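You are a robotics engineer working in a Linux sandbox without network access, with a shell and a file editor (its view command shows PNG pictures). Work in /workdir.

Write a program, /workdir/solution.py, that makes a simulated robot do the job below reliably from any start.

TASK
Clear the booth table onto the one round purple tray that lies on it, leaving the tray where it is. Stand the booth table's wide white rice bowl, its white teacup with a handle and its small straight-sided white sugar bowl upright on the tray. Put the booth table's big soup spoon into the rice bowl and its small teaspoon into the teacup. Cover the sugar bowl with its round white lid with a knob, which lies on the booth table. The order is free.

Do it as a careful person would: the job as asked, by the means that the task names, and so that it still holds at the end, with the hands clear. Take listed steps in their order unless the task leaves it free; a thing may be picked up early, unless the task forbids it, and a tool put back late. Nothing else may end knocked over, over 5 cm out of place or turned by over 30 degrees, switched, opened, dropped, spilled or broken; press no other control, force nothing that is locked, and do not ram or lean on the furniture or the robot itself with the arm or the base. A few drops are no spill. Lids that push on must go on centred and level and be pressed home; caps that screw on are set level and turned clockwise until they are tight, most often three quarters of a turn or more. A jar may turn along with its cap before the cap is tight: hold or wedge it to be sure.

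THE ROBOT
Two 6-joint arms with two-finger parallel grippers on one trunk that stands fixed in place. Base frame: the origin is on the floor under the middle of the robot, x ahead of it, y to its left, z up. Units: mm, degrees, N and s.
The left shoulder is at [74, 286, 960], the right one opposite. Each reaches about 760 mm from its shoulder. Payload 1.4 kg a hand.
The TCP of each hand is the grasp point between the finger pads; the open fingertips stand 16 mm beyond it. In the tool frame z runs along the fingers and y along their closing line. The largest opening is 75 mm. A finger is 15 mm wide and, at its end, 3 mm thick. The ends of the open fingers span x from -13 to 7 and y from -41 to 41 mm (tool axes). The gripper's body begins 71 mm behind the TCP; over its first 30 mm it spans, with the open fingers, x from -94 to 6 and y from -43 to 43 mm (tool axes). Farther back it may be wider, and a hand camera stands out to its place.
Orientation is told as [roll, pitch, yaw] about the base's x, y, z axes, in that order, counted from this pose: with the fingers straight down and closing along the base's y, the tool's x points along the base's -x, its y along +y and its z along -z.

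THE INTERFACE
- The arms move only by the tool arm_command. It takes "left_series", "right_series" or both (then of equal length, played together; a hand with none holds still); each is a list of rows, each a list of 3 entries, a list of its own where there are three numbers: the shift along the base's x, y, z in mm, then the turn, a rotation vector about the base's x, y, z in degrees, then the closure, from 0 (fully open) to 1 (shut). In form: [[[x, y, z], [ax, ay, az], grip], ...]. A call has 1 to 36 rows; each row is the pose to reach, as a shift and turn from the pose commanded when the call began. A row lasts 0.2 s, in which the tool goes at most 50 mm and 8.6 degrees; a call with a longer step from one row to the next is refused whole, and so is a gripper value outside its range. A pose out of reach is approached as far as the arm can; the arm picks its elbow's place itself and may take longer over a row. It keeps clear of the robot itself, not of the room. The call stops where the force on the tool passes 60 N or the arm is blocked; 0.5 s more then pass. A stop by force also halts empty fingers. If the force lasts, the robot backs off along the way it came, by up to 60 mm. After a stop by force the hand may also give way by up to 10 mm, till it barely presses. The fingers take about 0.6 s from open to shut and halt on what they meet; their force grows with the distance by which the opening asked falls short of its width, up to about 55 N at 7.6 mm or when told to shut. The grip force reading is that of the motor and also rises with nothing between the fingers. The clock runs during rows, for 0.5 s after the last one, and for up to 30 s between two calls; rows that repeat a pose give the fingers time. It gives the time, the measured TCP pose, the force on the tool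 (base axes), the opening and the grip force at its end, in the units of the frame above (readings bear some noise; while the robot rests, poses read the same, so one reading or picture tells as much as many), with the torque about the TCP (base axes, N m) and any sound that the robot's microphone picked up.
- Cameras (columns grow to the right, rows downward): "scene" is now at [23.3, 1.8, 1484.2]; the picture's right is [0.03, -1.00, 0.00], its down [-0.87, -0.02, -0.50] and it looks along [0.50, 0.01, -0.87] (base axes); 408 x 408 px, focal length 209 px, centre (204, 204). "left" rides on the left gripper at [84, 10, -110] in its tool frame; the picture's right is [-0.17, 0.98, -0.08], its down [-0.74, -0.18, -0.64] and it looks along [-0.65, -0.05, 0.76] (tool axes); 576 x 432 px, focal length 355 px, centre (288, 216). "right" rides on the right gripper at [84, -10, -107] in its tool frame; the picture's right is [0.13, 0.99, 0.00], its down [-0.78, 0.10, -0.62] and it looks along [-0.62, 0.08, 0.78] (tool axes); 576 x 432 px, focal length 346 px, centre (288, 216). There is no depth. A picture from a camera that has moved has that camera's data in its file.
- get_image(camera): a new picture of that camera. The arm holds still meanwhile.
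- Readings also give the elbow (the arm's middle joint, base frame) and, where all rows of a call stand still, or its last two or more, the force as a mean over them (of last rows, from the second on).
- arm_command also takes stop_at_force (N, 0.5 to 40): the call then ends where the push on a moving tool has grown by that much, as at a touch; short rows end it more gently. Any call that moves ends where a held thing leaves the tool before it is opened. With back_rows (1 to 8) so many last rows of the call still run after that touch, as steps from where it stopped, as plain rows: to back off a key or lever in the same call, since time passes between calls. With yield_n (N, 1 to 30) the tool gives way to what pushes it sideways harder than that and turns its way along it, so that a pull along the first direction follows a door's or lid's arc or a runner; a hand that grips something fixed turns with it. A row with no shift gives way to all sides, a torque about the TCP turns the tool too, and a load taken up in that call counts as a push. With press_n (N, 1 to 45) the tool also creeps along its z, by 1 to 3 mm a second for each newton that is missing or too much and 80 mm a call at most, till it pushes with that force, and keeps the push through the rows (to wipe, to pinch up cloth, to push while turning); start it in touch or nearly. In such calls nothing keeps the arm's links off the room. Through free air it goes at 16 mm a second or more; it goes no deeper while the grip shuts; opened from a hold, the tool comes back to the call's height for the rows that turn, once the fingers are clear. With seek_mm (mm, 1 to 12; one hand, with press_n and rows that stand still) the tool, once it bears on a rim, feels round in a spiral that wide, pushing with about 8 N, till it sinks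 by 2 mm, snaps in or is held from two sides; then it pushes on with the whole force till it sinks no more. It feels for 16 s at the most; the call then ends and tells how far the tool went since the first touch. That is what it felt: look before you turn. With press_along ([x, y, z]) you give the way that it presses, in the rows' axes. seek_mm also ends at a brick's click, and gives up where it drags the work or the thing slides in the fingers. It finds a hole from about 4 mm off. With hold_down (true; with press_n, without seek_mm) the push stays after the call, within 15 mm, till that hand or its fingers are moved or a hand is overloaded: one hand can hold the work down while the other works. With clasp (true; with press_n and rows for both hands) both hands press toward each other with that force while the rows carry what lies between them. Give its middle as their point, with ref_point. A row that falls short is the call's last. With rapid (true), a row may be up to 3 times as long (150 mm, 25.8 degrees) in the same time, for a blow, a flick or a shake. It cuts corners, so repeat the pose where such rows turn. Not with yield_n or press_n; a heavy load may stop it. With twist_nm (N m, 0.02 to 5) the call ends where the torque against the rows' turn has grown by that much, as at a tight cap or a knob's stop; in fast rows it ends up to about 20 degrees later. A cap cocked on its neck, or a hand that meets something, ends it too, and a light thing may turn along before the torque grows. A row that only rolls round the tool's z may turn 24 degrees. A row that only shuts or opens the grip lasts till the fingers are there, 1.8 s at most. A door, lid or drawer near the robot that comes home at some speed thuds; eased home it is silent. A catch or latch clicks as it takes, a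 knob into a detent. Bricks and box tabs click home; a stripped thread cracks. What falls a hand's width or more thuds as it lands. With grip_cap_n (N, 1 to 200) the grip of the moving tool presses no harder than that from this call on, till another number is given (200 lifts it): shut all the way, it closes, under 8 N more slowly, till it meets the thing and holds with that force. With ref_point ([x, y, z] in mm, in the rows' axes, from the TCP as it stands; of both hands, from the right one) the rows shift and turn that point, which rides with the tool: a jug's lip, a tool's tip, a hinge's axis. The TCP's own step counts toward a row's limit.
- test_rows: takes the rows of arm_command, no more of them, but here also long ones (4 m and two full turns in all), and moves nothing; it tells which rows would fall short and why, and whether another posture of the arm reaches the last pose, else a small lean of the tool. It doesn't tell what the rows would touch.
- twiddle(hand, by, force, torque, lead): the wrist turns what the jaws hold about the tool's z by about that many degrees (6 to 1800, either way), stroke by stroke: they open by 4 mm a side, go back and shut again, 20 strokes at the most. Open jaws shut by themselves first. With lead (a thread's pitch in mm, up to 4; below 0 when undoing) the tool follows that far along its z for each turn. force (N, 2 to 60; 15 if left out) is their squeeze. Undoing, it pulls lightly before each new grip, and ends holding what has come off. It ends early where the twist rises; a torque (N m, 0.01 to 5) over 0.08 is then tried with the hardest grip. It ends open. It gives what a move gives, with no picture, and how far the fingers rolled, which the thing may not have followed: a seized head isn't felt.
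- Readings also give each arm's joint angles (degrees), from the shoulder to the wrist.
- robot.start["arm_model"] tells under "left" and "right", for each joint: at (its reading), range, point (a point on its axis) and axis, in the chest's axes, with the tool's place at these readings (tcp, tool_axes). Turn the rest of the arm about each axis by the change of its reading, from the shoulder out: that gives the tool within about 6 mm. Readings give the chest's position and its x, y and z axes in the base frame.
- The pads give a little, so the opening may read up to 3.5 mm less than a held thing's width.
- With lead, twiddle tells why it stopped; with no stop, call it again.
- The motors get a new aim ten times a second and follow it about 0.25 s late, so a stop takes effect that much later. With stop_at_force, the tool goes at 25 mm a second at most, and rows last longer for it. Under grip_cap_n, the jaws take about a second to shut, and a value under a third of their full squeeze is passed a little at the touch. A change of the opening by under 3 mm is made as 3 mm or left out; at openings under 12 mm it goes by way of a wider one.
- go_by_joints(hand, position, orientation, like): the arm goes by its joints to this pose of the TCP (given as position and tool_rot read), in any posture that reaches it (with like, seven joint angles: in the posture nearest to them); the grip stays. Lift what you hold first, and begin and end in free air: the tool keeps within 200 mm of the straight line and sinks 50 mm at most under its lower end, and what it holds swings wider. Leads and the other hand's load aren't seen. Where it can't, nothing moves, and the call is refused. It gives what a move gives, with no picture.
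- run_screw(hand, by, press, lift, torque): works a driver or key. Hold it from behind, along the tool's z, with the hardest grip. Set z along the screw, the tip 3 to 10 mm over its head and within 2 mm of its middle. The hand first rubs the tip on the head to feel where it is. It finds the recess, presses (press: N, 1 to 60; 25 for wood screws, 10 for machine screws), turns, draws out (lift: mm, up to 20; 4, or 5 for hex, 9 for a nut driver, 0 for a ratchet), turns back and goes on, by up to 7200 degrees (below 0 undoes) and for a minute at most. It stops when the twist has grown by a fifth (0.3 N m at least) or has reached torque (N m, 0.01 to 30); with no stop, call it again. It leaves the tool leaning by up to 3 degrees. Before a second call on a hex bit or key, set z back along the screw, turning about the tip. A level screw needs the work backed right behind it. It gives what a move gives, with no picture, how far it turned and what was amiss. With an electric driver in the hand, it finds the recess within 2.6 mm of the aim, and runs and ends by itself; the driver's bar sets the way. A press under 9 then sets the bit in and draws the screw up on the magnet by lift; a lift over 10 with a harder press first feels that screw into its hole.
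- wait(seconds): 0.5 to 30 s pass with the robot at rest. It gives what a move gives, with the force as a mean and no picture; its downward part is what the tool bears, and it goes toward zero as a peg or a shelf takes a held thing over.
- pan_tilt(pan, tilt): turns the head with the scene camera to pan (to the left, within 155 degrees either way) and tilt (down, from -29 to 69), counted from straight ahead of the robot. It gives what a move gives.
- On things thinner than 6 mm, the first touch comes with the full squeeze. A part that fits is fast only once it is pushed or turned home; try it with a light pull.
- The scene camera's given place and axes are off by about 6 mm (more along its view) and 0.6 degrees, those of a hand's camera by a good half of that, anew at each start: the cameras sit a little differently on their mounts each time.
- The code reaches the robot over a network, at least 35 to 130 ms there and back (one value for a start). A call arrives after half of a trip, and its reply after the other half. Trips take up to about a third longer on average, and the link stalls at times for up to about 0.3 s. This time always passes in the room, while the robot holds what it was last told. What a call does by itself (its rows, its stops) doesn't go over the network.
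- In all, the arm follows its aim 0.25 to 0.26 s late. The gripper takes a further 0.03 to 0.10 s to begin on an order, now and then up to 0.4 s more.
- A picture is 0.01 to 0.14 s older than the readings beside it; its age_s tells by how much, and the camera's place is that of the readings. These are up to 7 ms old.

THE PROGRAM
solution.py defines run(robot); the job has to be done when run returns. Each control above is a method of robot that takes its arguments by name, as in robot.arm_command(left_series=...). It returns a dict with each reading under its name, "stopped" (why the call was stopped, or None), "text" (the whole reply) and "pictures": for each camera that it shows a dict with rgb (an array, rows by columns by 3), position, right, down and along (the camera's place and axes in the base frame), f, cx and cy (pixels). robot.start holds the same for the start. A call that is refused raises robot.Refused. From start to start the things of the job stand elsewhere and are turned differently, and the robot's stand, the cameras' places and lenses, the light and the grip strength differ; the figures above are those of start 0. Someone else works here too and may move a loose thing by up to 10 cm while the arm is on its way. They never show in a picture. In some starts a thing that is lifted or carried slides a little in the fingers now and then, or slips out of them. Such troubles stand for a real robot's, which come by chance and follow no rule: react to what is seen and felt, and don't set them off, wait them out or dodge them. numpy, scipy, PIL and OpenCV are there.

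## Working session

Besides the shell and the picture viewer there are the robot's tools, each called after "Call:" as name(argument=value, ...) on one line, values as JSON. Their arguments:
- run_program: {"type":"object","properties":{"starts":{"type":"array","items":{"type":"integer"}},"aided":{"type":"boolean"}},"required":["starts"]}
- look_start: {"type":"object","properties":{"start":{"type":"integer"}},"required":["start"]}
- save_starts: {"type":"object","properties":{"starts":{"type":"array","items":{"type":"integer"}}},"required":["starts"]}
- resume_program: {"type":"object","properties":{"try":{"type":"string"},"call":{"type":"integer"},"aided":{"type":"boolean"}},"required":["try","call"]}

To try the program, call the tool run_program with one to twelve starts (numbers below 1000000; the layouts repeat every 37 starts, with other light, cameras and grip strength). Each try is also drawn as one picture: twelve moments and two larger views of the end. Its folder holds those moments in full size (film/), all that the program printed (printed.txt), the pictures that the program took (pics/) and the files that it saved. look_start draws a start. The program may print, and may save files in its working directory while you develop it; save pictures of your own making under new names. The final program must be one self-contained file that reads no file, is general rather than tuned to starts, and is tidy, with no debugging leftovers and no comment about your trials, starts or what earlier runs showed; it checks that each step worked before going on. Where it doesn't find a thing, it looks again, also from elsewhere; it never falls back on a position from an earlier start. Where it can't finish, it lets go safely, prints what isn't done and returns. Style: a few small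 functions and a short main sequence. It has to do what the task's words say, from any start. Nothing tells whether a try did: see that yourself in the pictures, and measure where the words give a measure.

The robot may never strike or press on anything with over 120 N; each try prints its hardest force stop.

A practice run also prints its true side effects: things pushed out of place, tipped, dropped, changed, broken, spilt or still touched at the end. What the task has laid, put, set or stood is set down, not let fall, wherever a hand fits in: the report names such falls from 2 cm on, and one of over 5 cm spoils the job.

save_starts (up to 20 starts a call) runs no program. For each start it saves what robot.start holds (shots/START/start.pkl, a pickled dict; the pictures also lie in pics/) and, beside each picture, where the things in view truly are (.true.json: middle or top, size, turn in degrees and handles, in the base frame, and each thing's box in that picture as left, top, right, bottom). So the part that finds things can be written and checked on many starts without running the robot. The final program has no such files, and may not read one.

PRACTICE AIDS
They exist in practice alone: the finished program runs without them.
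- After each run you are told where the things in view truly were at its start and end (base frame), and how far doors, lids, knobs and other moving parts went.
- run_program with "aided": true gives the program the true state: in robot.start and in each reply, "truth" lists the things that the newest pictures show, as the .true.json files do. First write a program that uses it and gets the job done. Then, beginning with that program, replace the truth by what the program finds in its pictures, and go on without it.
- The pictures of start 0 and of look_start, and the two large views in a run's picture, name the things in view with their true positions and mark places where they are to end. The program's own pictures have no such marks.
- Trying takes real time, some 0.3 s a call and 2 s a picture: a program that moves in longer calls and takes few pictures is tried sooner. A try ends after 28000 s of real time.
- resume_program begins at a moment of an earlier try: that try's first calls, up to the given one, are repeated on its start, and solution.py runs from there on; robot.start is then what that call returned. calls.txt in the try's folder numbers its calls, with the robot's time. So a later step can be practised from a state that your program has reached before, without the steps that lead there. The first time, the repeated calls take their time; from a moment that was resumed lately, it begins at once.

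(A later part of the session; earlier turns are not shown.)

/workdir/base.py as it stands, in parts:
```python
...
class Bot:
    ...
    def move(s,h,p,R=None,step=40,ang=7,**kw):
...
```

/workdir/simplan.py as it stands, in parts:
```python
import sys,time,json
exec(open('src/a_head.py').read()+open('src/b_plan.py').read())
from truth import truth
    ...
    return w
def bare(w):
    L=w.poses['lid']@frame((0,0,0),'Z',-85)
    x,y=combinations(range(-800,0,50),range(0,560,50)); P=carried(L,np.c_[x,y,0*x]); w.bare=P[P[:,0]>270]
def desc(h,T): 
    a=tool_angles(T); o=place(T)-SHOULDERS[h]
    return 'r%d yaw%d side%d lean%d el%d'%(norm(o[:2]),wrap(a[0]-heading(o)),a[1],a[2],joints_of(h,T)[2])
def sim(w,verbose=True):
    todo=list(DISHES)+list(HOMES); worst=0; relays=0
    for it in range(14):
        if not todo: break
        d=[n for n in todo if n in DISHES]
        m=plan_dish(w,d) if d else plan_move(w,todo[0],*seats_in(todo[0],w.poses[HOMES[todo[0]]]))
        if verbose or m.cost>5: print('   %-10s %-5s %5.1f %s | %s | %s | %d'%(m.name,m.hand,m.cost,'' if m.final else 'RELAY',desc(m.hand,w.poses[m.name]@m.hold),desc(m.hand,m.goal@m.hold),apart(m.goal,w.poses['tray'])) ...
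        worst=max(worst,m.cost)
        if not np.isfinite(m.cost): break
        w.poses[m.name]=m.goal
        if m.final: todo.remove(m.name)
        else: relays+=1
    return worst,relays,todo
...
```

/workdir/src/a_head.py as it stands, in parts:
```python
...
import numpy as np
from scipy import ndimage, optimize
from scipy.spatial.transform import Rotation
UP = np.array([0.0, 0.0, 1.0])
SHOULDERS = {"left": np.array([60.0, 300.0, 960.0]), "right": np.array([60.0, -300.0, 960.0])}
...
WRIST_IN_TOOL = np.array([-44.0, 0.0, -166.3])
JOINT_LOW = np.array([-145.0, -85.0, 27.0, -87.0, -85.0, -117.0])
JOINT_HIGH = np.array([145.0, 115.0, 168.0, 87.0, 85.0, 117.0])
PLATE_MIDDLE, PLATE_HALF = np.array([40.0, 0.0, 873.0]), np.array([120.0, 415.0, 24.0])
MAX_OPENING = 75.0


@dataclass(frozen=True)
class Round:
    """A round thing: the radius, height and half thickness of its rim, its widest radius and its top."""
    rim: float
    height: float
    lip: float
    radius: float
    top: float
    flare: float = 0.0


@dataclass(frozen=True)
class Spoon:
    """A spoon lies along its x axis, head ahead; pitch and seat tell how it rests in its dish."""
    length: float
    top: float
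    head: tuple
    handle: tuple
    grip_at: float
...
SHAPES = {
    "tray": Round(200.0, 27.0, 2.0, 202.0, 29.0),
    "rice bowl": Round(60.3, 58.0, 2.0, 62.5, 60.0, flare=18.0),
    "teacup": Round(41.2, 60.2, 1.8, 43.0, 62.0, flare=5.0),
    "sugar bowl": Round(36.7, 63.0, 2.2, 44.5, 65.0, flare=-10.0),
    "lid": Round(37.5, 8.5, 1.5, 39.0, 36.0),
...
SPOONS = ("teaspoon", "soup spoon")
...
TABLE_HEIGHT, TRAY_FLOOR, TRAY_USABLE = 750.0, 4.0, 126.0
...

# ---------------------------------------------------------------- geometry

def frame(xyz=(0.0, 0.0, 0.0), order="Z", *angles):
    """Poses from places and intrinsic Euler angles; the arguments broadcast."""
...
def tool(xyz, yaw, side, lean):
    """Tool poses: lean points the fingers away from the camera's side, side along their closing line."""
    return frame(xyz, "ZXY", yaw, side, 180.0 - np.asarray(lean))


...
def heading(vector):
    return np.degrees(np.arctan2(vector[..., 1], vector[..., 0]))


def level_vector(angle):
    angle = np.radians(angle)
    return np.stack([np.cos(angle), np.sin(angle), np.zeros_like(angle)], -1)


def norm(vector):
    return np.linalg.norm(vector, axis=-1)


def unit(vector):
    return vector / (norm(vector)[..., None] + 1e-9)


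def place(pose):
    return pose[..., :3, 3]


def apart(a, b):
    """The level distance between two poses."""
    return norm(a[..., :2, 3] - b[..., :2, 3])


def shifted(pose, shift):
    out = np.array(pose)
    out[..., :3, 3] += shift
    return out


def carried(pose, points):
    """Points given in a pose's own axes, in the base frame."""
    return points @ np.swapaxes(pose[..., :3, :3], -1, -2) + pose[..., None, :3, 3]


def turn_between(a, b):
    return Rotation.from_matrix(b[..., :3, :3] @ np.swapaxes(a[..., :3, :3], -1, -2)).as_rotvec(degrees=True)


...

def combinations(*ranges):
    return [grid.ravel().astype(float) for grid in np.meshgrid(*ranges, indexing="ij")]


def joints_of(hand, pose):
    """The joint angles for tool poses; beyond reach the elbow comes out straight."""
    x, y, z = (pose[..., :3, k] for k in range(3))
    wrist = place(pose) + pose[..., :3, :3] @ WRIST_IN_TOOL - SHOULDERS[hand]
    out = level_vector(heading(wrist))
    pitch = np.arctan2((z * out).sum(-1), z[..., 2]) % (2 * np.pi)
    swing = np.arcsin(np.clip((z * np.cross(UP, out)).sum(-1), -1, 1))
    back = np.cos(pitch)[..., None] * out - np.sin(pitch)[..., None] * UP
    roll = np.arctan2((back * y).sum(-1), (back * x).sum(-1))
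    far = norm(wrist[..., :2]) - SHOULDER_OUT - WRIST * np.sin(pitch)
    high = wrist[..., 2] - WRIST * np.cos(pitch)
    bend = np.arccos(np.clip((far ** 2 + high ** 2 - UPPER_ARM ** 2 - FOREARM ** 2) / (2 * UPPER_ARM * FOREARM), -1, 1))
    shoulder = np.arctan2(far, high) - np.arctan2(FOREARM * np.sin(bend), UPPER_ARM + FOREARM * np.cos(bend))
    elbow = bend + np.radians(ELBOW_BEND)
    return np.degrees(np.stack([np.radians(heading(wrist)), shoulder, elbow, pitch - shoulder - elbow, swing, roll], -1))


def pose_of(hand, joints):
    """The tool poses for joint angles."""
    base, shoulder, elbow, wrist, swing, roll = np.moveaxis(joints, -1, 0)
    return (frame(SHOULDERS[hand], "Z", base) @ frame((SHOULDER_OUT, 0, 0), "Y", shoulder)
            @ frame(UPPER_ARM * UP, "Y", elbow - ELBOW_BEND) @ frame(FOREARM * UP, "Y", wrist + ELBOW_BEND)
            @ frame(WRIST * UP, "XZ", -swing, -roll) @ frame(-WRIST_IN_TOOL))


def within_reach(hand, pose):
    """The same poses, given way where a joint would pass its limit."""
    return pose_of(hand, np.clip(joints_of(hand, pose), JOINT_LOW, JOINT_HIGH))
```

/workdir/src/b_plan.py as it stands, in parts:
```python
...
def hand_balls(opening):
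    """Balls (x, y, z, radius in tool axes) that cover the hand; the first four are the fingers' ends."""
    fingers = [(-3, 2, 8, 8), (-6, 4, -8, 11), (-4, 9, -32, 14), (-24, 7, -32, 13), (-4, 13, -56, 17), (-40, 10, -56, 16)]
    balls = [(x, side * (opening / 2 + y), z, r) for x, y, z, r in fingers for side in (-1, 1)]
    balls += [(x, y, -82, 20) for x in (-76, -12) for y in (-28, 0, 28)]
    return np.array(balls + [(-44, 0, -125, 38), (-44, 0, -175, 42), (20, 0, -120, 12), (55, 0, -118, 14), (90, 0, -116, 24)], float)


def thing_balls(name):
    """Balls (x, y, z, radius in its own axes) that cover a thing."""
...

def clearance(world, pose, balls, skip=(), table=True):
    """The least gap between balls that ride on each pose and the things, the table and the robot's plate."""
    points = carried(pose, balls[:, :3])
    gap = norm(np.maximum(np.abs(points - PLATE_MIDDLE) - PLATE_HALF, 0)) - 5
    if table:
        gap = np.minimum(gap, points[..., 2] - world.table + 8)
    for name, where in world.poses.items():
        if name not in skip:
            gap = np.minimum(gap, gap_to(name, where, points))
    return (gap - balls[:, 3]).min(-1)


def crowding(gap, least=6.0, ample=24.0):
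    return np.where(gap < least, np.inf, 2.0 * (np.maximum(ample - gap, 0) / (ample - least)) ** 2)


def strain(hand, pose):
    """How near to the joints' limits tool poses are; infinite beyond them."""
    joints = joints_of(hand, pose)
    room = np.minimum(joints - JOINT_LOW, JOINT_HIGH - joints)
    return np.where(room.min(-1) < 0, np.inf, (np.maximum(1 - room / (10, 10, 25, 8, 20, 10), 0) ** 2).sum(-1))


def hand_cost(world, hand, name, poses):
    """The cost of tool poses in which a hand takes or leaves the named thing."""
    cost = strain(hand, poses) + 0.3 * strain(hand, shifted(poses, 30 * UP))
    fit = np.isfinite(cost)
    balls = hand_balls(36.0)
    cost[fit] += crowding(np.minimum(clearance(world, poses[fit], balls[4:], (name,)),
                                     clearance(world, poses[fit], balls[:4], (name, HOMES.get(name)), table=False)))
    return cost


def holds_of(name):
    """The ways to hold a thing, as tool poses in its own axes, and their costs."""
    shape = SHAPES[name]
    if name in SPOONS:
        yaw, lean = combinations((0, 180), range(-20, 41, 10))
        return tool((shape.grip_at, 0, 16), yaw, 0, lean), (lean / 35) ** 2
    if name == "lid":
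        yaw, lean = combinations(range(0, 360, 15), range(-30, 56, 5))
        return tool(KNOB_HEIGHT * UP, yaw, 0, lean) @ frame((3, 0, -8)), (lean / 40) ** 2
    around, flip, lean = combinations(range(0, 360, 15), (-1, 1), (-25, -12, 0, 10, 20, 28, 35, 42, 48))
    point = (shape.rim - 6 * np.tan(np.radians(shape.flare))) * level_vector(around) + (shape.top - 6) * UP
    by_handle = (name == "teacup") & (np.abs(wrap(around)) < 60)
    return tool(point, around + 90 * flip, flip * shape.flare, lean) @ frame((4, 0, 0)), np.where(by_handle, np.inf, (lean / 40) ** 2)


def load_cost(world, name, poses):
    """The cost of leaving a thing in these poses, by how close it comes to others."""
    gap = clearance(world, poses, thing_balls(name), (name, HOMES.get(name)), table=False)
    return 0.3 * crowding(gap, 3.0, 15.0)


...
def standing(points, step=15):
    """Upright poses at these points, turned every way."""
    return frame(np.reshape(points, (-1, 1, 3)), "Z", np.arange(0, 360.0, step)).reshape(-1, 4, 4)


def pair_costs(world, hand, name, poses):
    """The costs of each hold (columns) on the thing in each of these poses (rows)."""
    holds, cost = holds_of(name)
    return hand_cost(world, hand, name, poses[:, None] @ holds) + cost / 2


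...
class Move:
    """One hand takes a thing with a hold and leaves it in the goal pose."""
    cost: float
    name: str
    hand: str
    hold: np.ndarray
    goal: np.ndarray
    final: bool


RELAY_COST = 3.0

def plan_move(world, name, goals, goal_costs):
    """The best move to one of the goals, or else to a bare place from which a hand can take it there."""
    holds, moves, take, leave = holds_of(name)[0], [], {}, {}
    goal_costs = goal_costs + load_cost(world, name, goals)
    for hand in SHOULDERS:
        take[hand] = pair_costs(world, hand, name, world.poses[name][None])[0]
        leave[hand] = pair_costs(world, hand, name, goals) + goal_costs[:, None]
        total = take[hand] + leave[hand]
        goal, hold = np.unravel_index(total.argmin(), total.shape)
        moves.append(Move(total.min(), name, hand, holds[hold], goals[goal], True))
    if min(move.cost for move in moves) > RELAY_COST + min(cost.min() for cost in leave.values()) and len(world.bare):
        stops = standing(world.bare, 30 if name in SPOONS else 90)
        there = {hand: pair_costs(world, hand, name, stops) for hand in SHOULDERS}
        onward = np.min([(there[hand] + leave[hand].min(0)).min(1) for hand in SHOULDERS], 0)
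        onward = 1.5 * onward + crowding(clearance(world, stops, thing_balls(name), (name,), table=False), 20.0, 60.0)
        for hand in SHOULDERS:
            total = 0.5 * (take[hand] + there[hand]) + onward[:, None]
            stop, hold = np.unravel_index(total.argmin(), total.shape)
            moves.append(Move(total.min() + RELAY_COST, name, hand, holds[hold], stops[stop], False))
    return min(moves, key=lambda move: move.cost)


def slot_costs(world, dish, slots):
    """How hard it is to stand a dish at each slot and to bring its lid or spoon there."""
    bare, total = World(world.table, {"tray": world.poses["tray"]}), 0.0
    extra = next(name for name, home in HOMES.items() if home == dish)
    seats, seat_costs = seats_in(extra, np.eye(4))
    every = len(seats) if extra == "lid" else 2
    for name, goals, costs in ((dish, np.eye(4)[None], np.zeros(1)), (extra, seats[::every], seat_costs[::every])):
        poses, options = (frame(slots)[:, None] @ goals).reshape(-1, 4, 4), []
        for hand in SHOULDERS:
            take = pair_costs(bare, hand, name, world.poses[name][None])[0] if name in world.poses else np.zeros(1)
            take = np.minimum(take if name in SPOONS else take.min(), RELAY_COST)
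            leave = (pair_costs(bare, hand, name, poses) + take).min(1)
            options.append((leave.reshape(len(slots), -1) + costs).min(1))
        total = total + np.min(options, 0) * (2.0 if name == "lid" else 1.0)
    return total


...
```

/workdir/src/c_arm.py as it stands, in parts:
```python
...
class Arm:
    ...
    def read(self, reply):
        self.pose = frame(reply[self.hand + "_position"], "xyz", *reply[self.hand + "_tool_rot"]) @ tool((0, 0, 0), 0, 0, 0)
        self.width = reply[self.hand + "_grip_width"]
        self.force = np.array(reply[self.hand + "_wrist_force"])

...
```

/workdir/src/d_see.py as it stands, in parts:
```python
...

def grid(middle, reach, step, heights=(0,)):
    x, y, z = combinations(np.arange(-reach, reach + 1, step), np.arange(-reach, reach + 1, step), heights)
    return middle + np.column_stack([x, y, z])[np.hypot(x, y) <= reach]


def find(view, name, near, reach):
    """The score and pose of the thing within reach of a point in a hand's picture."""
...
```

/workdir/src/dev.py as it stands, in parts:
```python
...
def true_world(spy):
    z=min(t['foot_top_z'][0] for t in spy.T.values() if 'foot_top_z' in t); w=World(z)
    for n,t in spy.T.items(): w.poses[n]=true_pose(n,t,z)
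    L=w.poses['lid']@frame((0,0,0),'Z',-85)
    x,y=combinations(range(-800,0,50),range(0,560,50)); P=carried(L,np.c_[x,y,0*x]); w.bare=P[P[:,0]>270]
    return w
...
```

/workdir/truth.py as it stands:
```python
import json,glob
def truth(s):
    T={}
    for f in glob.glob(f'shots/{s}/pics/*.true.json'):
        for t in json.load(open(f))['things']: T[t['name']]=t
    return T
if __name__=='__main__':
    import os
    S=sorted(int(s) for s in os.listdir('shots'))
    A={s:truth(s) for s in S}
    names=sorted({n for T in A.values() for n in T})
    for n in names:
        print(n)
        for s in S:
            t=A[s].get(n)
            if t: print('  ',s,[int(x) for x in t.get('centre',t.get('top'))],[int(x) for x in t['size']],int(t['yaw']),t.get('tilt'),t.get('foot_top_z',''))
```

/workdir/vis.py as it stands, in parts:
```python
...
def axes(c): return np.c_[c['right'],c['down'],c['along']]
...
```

View /workdir/v/a.png

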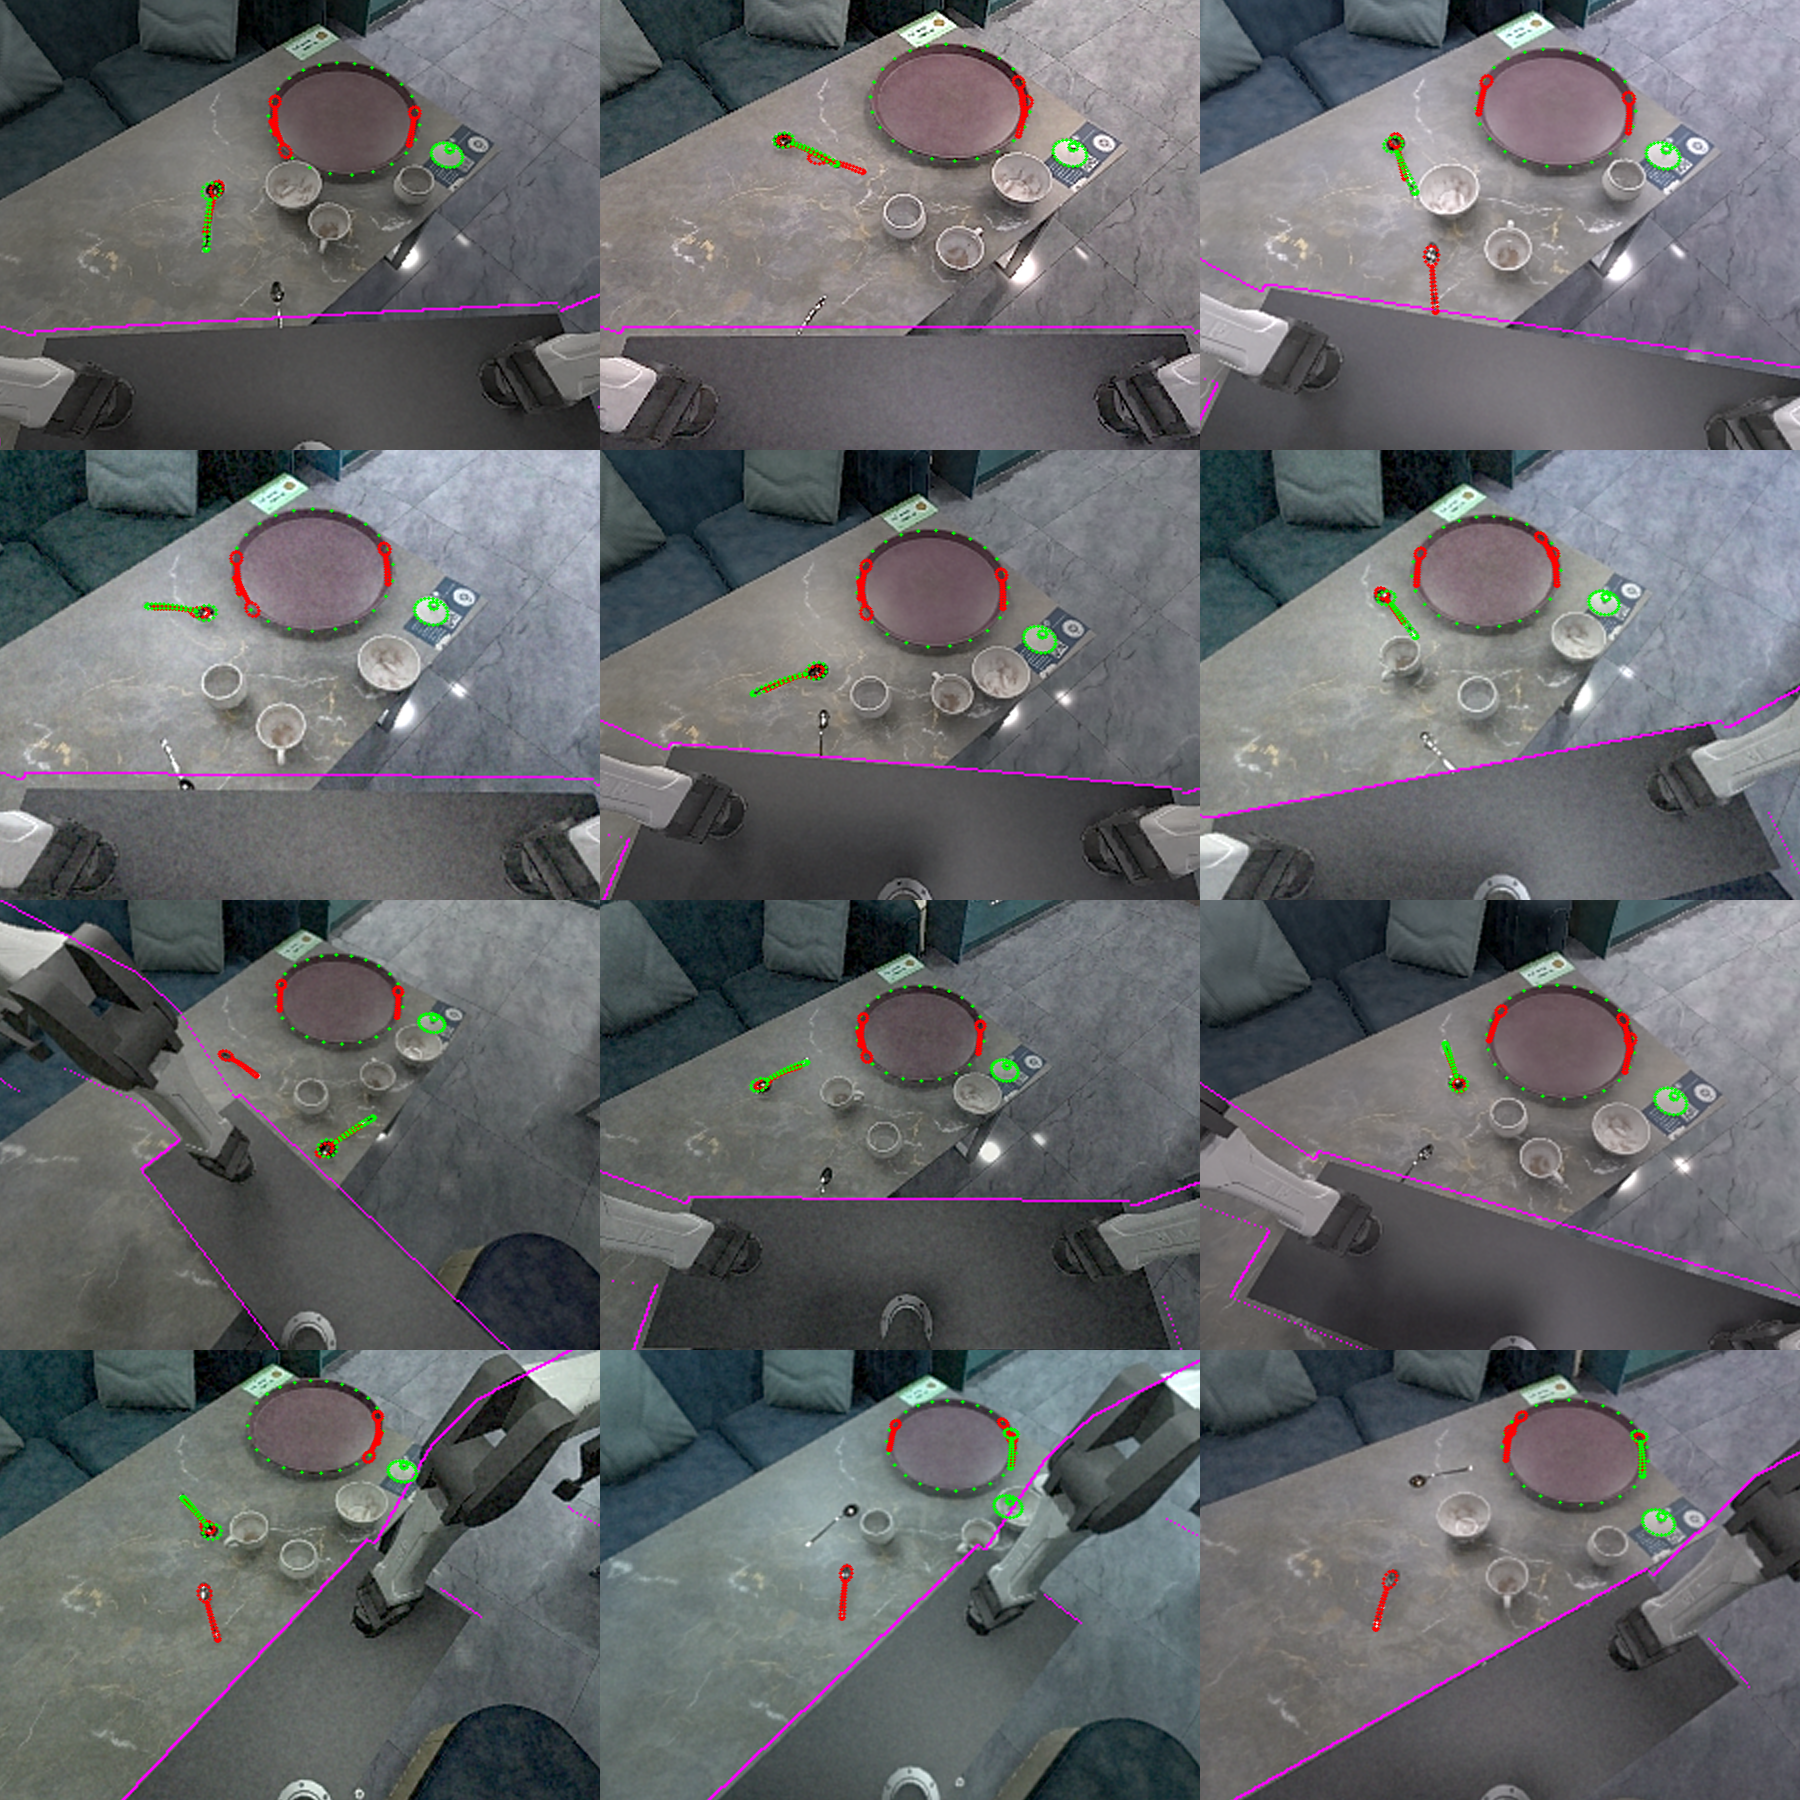

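```bash
cd /workdir && cp -r src src_old && python3 - <<'E'
s=open('src/a_head.py').read()
s=s.replace("from scipy import ndimage, optimize","from scipy import ndimage, spatial")
s=s.replace("27.0, -87.0, -85.0, -117.0","27.0, -85.5, -85.0, -115.0").replace("168.0, 87.0, 85.0, 117.0])","168.0, 85.5, 85.0, 115.0])\nJOINT_LAG = np.array([0.22, 0.8, 0.4, 0.3, 0.33, 0.3])")
s=s.replace("MAX_OPENING = 75.0","MAX_OPENING, GRASP_OPENING = 75.0, 36.0")
a=s.index("@dataclass\nclass World"); b=s.index("# ---------------------------------------------------------------- geometry")
s=s[:a]+'''@dataclass
class World:
    """What is known: each thing's pose, the bare places on the table, and the tool poses that led to nothing."""
    poses: dict = field(default_factory=dict)
    bare: np.ndarray = field(default_factory=lambda: np.empty((0, 3)))
    failed: list = field(default_factory=list)

    @property
    def table(self):
        return self.poses["tray"][2, 3] if "tray" in self.poses else TABLE_HEIGHT

    def shift(self, by):
        """Each camera and posture sees the whole table a little elsewhere."""
        self.poses = {name: shifted(pose, by) for name, pose in self.poses.items()}
        self.bare = self.bare + by


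'''+s[b:]
s=s[:s.index("def within_reach")]+'''def within_reach(hand, path):
    """The same poses, drawn toward the shoulder or tipped where a joint would pass its limit."""
    pulls = np.arange(0, 160, 4.0)
    inward = level_vector(heading(SHOULDERS[hand] - place(path)))
    joints = joints_of(hand, np.array([shifted(path, pull * inward) for pull in pulls]))
    allowed = np.clip(joints, JOINT_LOW, JOINT_HIGH)
    best = (norm(joints - allowed) + pulls[:, None] / 10).argmin(0)
    return pose_of(hand, allowed[best, range(len(path))])
'''
s=s.replace('''def combinations(''','''def tilt_between(a, b):
    """The turn that brings the z axis of one pose to that of another."""
    axis = np.cross(a[:3, 2], b[:3, 2])
    return unit(axis) * np.degrees(np.arctan2(norm(axis), a[:3, 2] @ b[:3, 2]))


def combinations(''')
s=s.replace('''def joints_of(''','''def grid(middle, reach, step, heights=(0,)):
    x, y, z = combinations(np.arange(-reach, reach + 1, step), np.arange(-reach, reach + 1, step), heights)
    return middle + np.column_stack([x, y, z])[np.hypot(x, y) <= reach]


def joints_of(''')
open('src/a_head.py','w').write(s)

s=open('src/b_plan.py').read()
s=s.replace('''def hand_cost(world''','''def doubt(world, poses):
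    """A cost for tool poses like those that have led to nothing."""
    return sum(1.5 * np.exp(-((poses - pose)[..., :3, :3] ** 2).sum((-1, -2)) / 0.4 - (apart(poses, pose) / 70) ** 2)
               for pose in world.failed)


def hand_cost(world''')
s=s.replace("0.3 * strain(hand, shifted(poses, 30 * UP))","0.3 * strain(hand, shifted(poses, 30 * UP)) + doubt(world, poses)").replace("hand_balls(36.0)","hand_balls(GRASP_OPENING)")
s=s.replace('''        yaw, lean = combinations((0, 180), range(-20, 41, 10))
        return tool((shape.grip_at, 0, 16), yaw, 0, lean), (lean / 35) ** 2
''','''        along, yaw, lean = combinations((-15, 0, 22, 44), (0, 180), (-50, -40, -28, -14, 0, 10, 20, 30, 38))
        holds = tool((shape.grip_at + along)[:, None] * (1, 0, 0) + 7 * UP, yaw, 0, lean) @ frame((3, 0, -10))
        return holds, (lean / 35) ** 2 + (along / 20) ** 2
''')
s=s.replace('''def load_cost(''','''def grasps_of(name):
    """For each hold (columns) the tool poses that lead to it, and their costs: a spoon turns in line as the fingers shut."""
    holds, costs = holds_of(name)
    skew, roll = combinations(*(((0, -20, 20, -35, 35), (0, -15, 15, -28, 28)) if name in SPOONS else ((0,), (0,))))
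    pinch = carried(holds, np.array([(-3, 0, 10)]))[:, 0]
    grasps = frame(pinch, "ZX", skew[:, None], roll[:, None]) @ frame(-pinch) @ holds
    return grasps, costs / 2 + ((skew / 15) ** 2 + (roll / 10) ** 2)[:, None]


def load_cost(''')
s=s.replace('''    """One hand takes a thing with a hold and leaves it in the goal pose."""''','''    """One hand takes a thing with a grasp, carries it with a hold and leaves it in the goal pose."""''').replace("    hand: str\n    hold:","    hand: str\n    grasp: np.ndarray\n    hold:")
a=s.index("def plan_move"); b=s.index("def slot_costs")
s=s[:a]+'''def plan_move(world, name, goals, goal_costs):
    """The best move to one of the goals, or else to a bare place from which a hand can take it there."""
    holds, (ways, way_costs), moves, grasps, take, leave = holds_of(name)[0], grasps_of(name), [], {}, {}, {}
    goal_costs = (goal_costs + load_cost(world, name, goals))[:, None]
    too_low = np.where((name in SPOONS) & (carried(holds, np.array([(-3, 0, 10)]))[:, 0, 0] > -25), np.inf, 0)
    for hand in SHOULDERS:
        costs = hand_cost(world, hand, name, world.poses[name] @ ways) + way_costs
        grasps[hand], take[hand] = ways[costs.argmin(0), range(len(holds))], costs.min(0)
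        leave[hand] = pair_costs(world, hand, name, goals) + goal_costs + too_low
        total = take[hand] + leave[hand]
        goal, k = np.unravel_index(total.argmin(), total.shape)
        moves.append(Move(total.min(), name, hand, grasps[hand][k], holds[k], goals[goal], True))
    if min(move.cost for move in moves) > RELAY_COST + min(cost.min() for cost in leave.values()) and len(world.bare):
        stops = standing(world.bare, 30 if name in SPOONS else 90)
        there = {hand: pair_costs(world, hand, name, stops) for hand in SHOULDERS}
        onward = np.min([(there[hand] + leave[hand].min(0)).min(1) for hand in SHOULDERS], 0)
        onward = 1.2 * onward + crowding(clearance(world, stops, thing_balls(name), (name,), table=False), 20.0, 60.0)
        for hand in SHOULDERS:
            total = take[hand] + 0.3 * there[hand] + (onward + apart(stops, world.poses[name]) / 500)[:, None]
            stop, k = np.unravel_index(total.argmin(), total.shape)
            moves.append(Move(total.min() + RELAY_COST, name, hand, grasps[hand][k], holds[k], stops[stop], False))
    return min(moves, key=lambda move: move.cost)


'''+s[b:]
s=s.replace('World(world.table, {"tray": world.poses["tray"]})','World({"tray": world.poses["tray"]})')
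s+='''

def plan_look(world, hand, sight, point, like=None):
    """The cost and pose in which a hand's camera sees a point well; sight is its line of view in tool axes."""
    yaw, side, lean = combinations(range(0, 360, 15), range(-40, 41, 10), range(-30, 41, 10))
    poses = tool(point, yaw, side, lean) @ frame(-sight[1])
    line = carried(poses, np.linspace(*sight, 12))
    cost = (0.3 * strain(hand, poses) + doubt(world, poses) + 3 * (1 + unit(line[:, -1] - line[:, 0])[:, 2])
            + crowding(clearance(world, poses, hand_balls(MAX_OPENING)), 15.0, 40.0)
            + crowding(plate_gap(line).min(1), 10.0, 60.0))
    if like is not None:
        cost += (norm(turn_between(like, poses)) / 45) ** 2
    return cost.min(), poses[cost.argmin()]
'''
s=s.replace('''def clearance(''','''def plate_gap(points):
    return norm(np.maximum(np.abs(points - PLATE_MIDDLE) - PLATE_HALF, 0))


def clearance(''').replace("gap = norm(np.maximum(np.abs(points - PLATE_MIDDLE) - PLATE_HALF, 0)) - 5","gap = plate_gap(points) - 5")
open('src/b_plan.py','w').write(s)
s=open('simplan.py').read()
s=s.replace("w=World(z)","w=World()").replace("desc(m.hand,w.poses[m.name]@m.hold)","desc(m.hand,w.poses[m.name]@m.grasp)+' at%d skew%d'%(m.hold[0,3],norm(turn_between(m.grasp,m.hold)))")
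a=s.index("def bare"); b=s.index("def desc")
s=s[:a]+'''def bare(w):
    P=np.vstack([place(p)+(SHAPES[n].radius if n not in SPOONS else 15)*level_vector(np.arange(0,360,45.)) for n,p in w.poses.items()])
    G=grid(place(w.poses['tray']),650,50); w.bare=G[(spatial.Delaunay(P[:,:2]).find_simplex(G[:,:2])>=0)&(norm(G-place(w.poses['tray']))>260)]
'''+s[b:]
open('simplan.py','w').write(s)
s=open('src/dev.py').read().replace("w=World(z)","w=World()"); open('src/dev.py','w').write(s)
E
export OMP_NUM_THREADS=1 OPENBLAS_NUM_THREADS=1; timeout 500 python3 simplan.py "[1,10]" v
```

```text
2.2737367544323206e-13 [30. 10. 20.]
   sugar bowl right   0.5  | r438 yaw-43 side10 lean28 el109 at-3 skew0 | r570 yaw-17 side10 lean28 el59 | 125
   rice bowl  right   0.1  | r477 yaw48 side-18 lean-12 el53 at25 skew0 | r591 yaw112 side-18 lean-12 el57 | 125
   teacup     right   1.6  | r441 yaw80 side4 lean42 el75 at-30 skew0 | r631 yaw-16 side4 lean42 el52 | 126
   lid        right   0.5  | r523 yaw47 side0 lean25 el63 at-6 skew0 | r557 yaw1 side0 lean25 el48 | 125
   teaspoon   left    5.1 RELAY | r286 yaw65 side0 lean-40 el97 at-3 skew0 | r309 yaw-44 side0 lean-40 el74 | 492
   teaspoon   right   0.1  | r454 yaw28 side0 lean10 el76 at-25 skew0 | r678 yaw24 side0 lean62 el53 | 108
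   soup spoon left    1.7  | r343 yaw10 side0 lean10 el114 at-46 skew0 | r646 yaw111 side-35 lean-34 el55 | 127
1 (np.float64(5.1392122325359235), 1, []) 20.6s
   sugar bowl right   0.5  | r459 yaw36 side-10 lean28 el103 at15 skew0 | r579 yaw8 side-10 lean28 el51 | 126
   rice bowl  left    0.1  | r559 yaw88 side-18 lean-12 el54 at-25 skew0 | r597 yaw111 side-18 lean-12 el53 | 125
   teacup     right   1.1  | r625 yaw-10 side-5 lean41 el53 at-26 skew0 | r579 yaw59 side-5 lean42 el52 | 126
   lid        right   0.6  | r495 yaw-54 side0 lean30 el79 at0 skew0 | r571 yaw4 side0 lean30 el53 | 126
   teaspoon   left    6.2 RELAY | r161 yaw31 side0 lean-40 el117 at-3 skew0 | r272 yaw-46 side0 lean-40 el89 | 474
   teaspoon   right   0.1  | r478 yaw24 side0 lean10 el66 at-25 skew0 | r651 yaw1 side0 lean62 el75 | 109
   soup spoon left    0.9  | r508 yaw-48 side0 lean10 el48 at-37 skew0 | r662 yaw55 side-24 lean48 el47 | 163
10 (np.float64(6.246847041242212), 1, []) 21.8s
```

```bash
cd /workdir && export OMP_NUM_THREADS=1 OPENBLAS_NUM_THREADS=1; (python3 -u simplan.py "range(0,27,2)" > v/p0.txt &) ; python3 -u simplan.py "range(1,27,2)" > v/p1.txt; sleep 20; cat v/p0.txt v/p1.txt | sed 's/np.float64//; s/\(\.[0-9]\)[0-9]*/\1/g'; python3 -m cProfile -s cumtime simplan.py "[1]" | head -30 | cut -c1-120
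```

```text
2.2e-13 [30. 10. 20.]
0 ((1.6), 0, []) 12.7s
2 ((3.4), 0, []) 11.4s
4 ((3.1), 0, []) 11.5s
6 ((4.6), 1, []) 20.9s
8 ((1.1), 0, []) 12.1s
   teaspoon   left    6.2 RELAY | r161 yaw31 side0 lean-40 el117 at-3 skew0 | r272 yaw-46 side0 lean-40 el89 | 474
10 ((6.2), 1, []) 21.0s
12 ((1.9), 0, []) 18.5s
14 ((1.4), 0, []) 11.6s
16 ((2.0), 0, []) 11.5s
18 ((4.1), 1, []) 11.8s
20 ((0.1), 0, []) 19.5s
22 ((4.0), 1, []) 17.7s
   soup spoon left    6.5 RELAY | r531 yaw51 side0 lean20 el51 at-48 skew0 | r445 yaw2 side0 lean20 el96 | 335
24 ((6.4), 1, []) 17.4s
   soup spoon right   5.7  | r615 yaw-120 side15 lean-14 el44 at-41 skew24 | r539 yaw99 side-12 lean21 el45 | 83
26 ((5.7), 0, []) 20.8s
2.2e-13 [30. 10. 20.]
   teaspoon   left    5.1 RELAY | r286 yaw65 side0 lean-40 el97 at-3 skew0 | r309 yaw-44 side0 lean-40 el74 | 492
1 ((5.1), 1, []) 20.1s
3 ((3.8), 1, []) 11.1s
5 ((1.3), 0, []) 19.4s
7 ((4.6), 1, []) 19.4s
9 ((3.4), 0, []) 13.0s
11 ((1.1), 0, []) 12.7s
13 ((4.8), 1, []) 20.8s
15 ((2.1), 0, []) 18.8s
17 ((1.4), 0, []) 19.5s
   soup spoon left    5.2 RELAY | r284 yaw-111 side0 lean0 el134 at-45 skew0 | r294 yaw98 side0 lean0 el129 | 492
19 ((5.1), 1, []) 17.3s
   soup spoon left    6.2 RELAY | r571 yaw45 side0 lean30 el45 at-49 skew0 | r381 yaw5 side0 lean29 el127 | 364
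21 ((6.1), 1, []) 17.3s
23 ((3.0), 0, []) 14.0s
25 ((3.0), 0, []) 11.0s
2.2737367544323206e-13 [30. 10. 20.]
   teaspoon   left    5.1 RELAY | r286 yaw65 side0 lean-40 el97 at-3 skew0 | r309 yaw-44 side0 lean-40 el74 | 492
1 (np.float64(5.1392122325359235), 1, []) 19.2s
         584542 function calls (568287 primitive calls) in 19.663 seconds

   Ordered by: cumulative time

   ncalls  tottime  percall  cumtime  percall filename:lineno(function)
    400/1    0.011    0.000   19.664   19.664 {built-in method builtins.exec}
        1    0.000    0.000   19.664   19.664 simplan.py:1(<module>)
        1    0.000    0.000   19.211   19.211 simplan.py:19(sim)
       70    0.566    0.008   19.060    0.272 <string>:334(pair_costs)
        3    0.000    0.000   18.661    6.220 <string>:419(plan_dish)
       90    0.212    0.002   18.522    0.206 <string>:276(hand_cost)
        3    0.002    0.001   18.460    6.153 <string>:403(share_tray)
    93/45    0.001    0.000   18.457    0.410 {built-in method builtins.sum}
        9    0.000    0.000   18.456    2.051 <string>:408(<genexpr>)
        6    0.017    0.003   18.456    3.076 <string>:379(slot_costs)
      180    1.381    0.008   15.590    0.087 <string>:263(strain)
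      183    7.113    0.039   12.538    0.069 <string>:173(joints_of)
     2554    4.509    0.002    4.509    0.002 {method 'reduce' of 'numpy.ufunc' objects}
      191    0.084    0.000    2.348    0.012 <string>:247(clearance)
      912    0.002    0.000    2.103    0.002 {method 'sum' of 'numpy.ndarray' objects}
      912    0.001    0.000    2.101    0.002 _methods.py:49(_sum)
     1095    0.004    0.000    1.639    0.001 <string>:120(norm)
     1095    0.616    0.001    1.635    0.001 _linalg.py:2623(norm)
      509    0.001    0.000    1.393    0.003 {method 'min' of 'numpy.ndarray' objects}
      510    0.000    0.000    1.392    0.003 _methods.py:45(_amin)
       57    0.003    0.000    1.199    0.021 __init__.py:1(<module>)
      644    0.581    0.001    1.191    0.002 <string>:230(gap_to)
```

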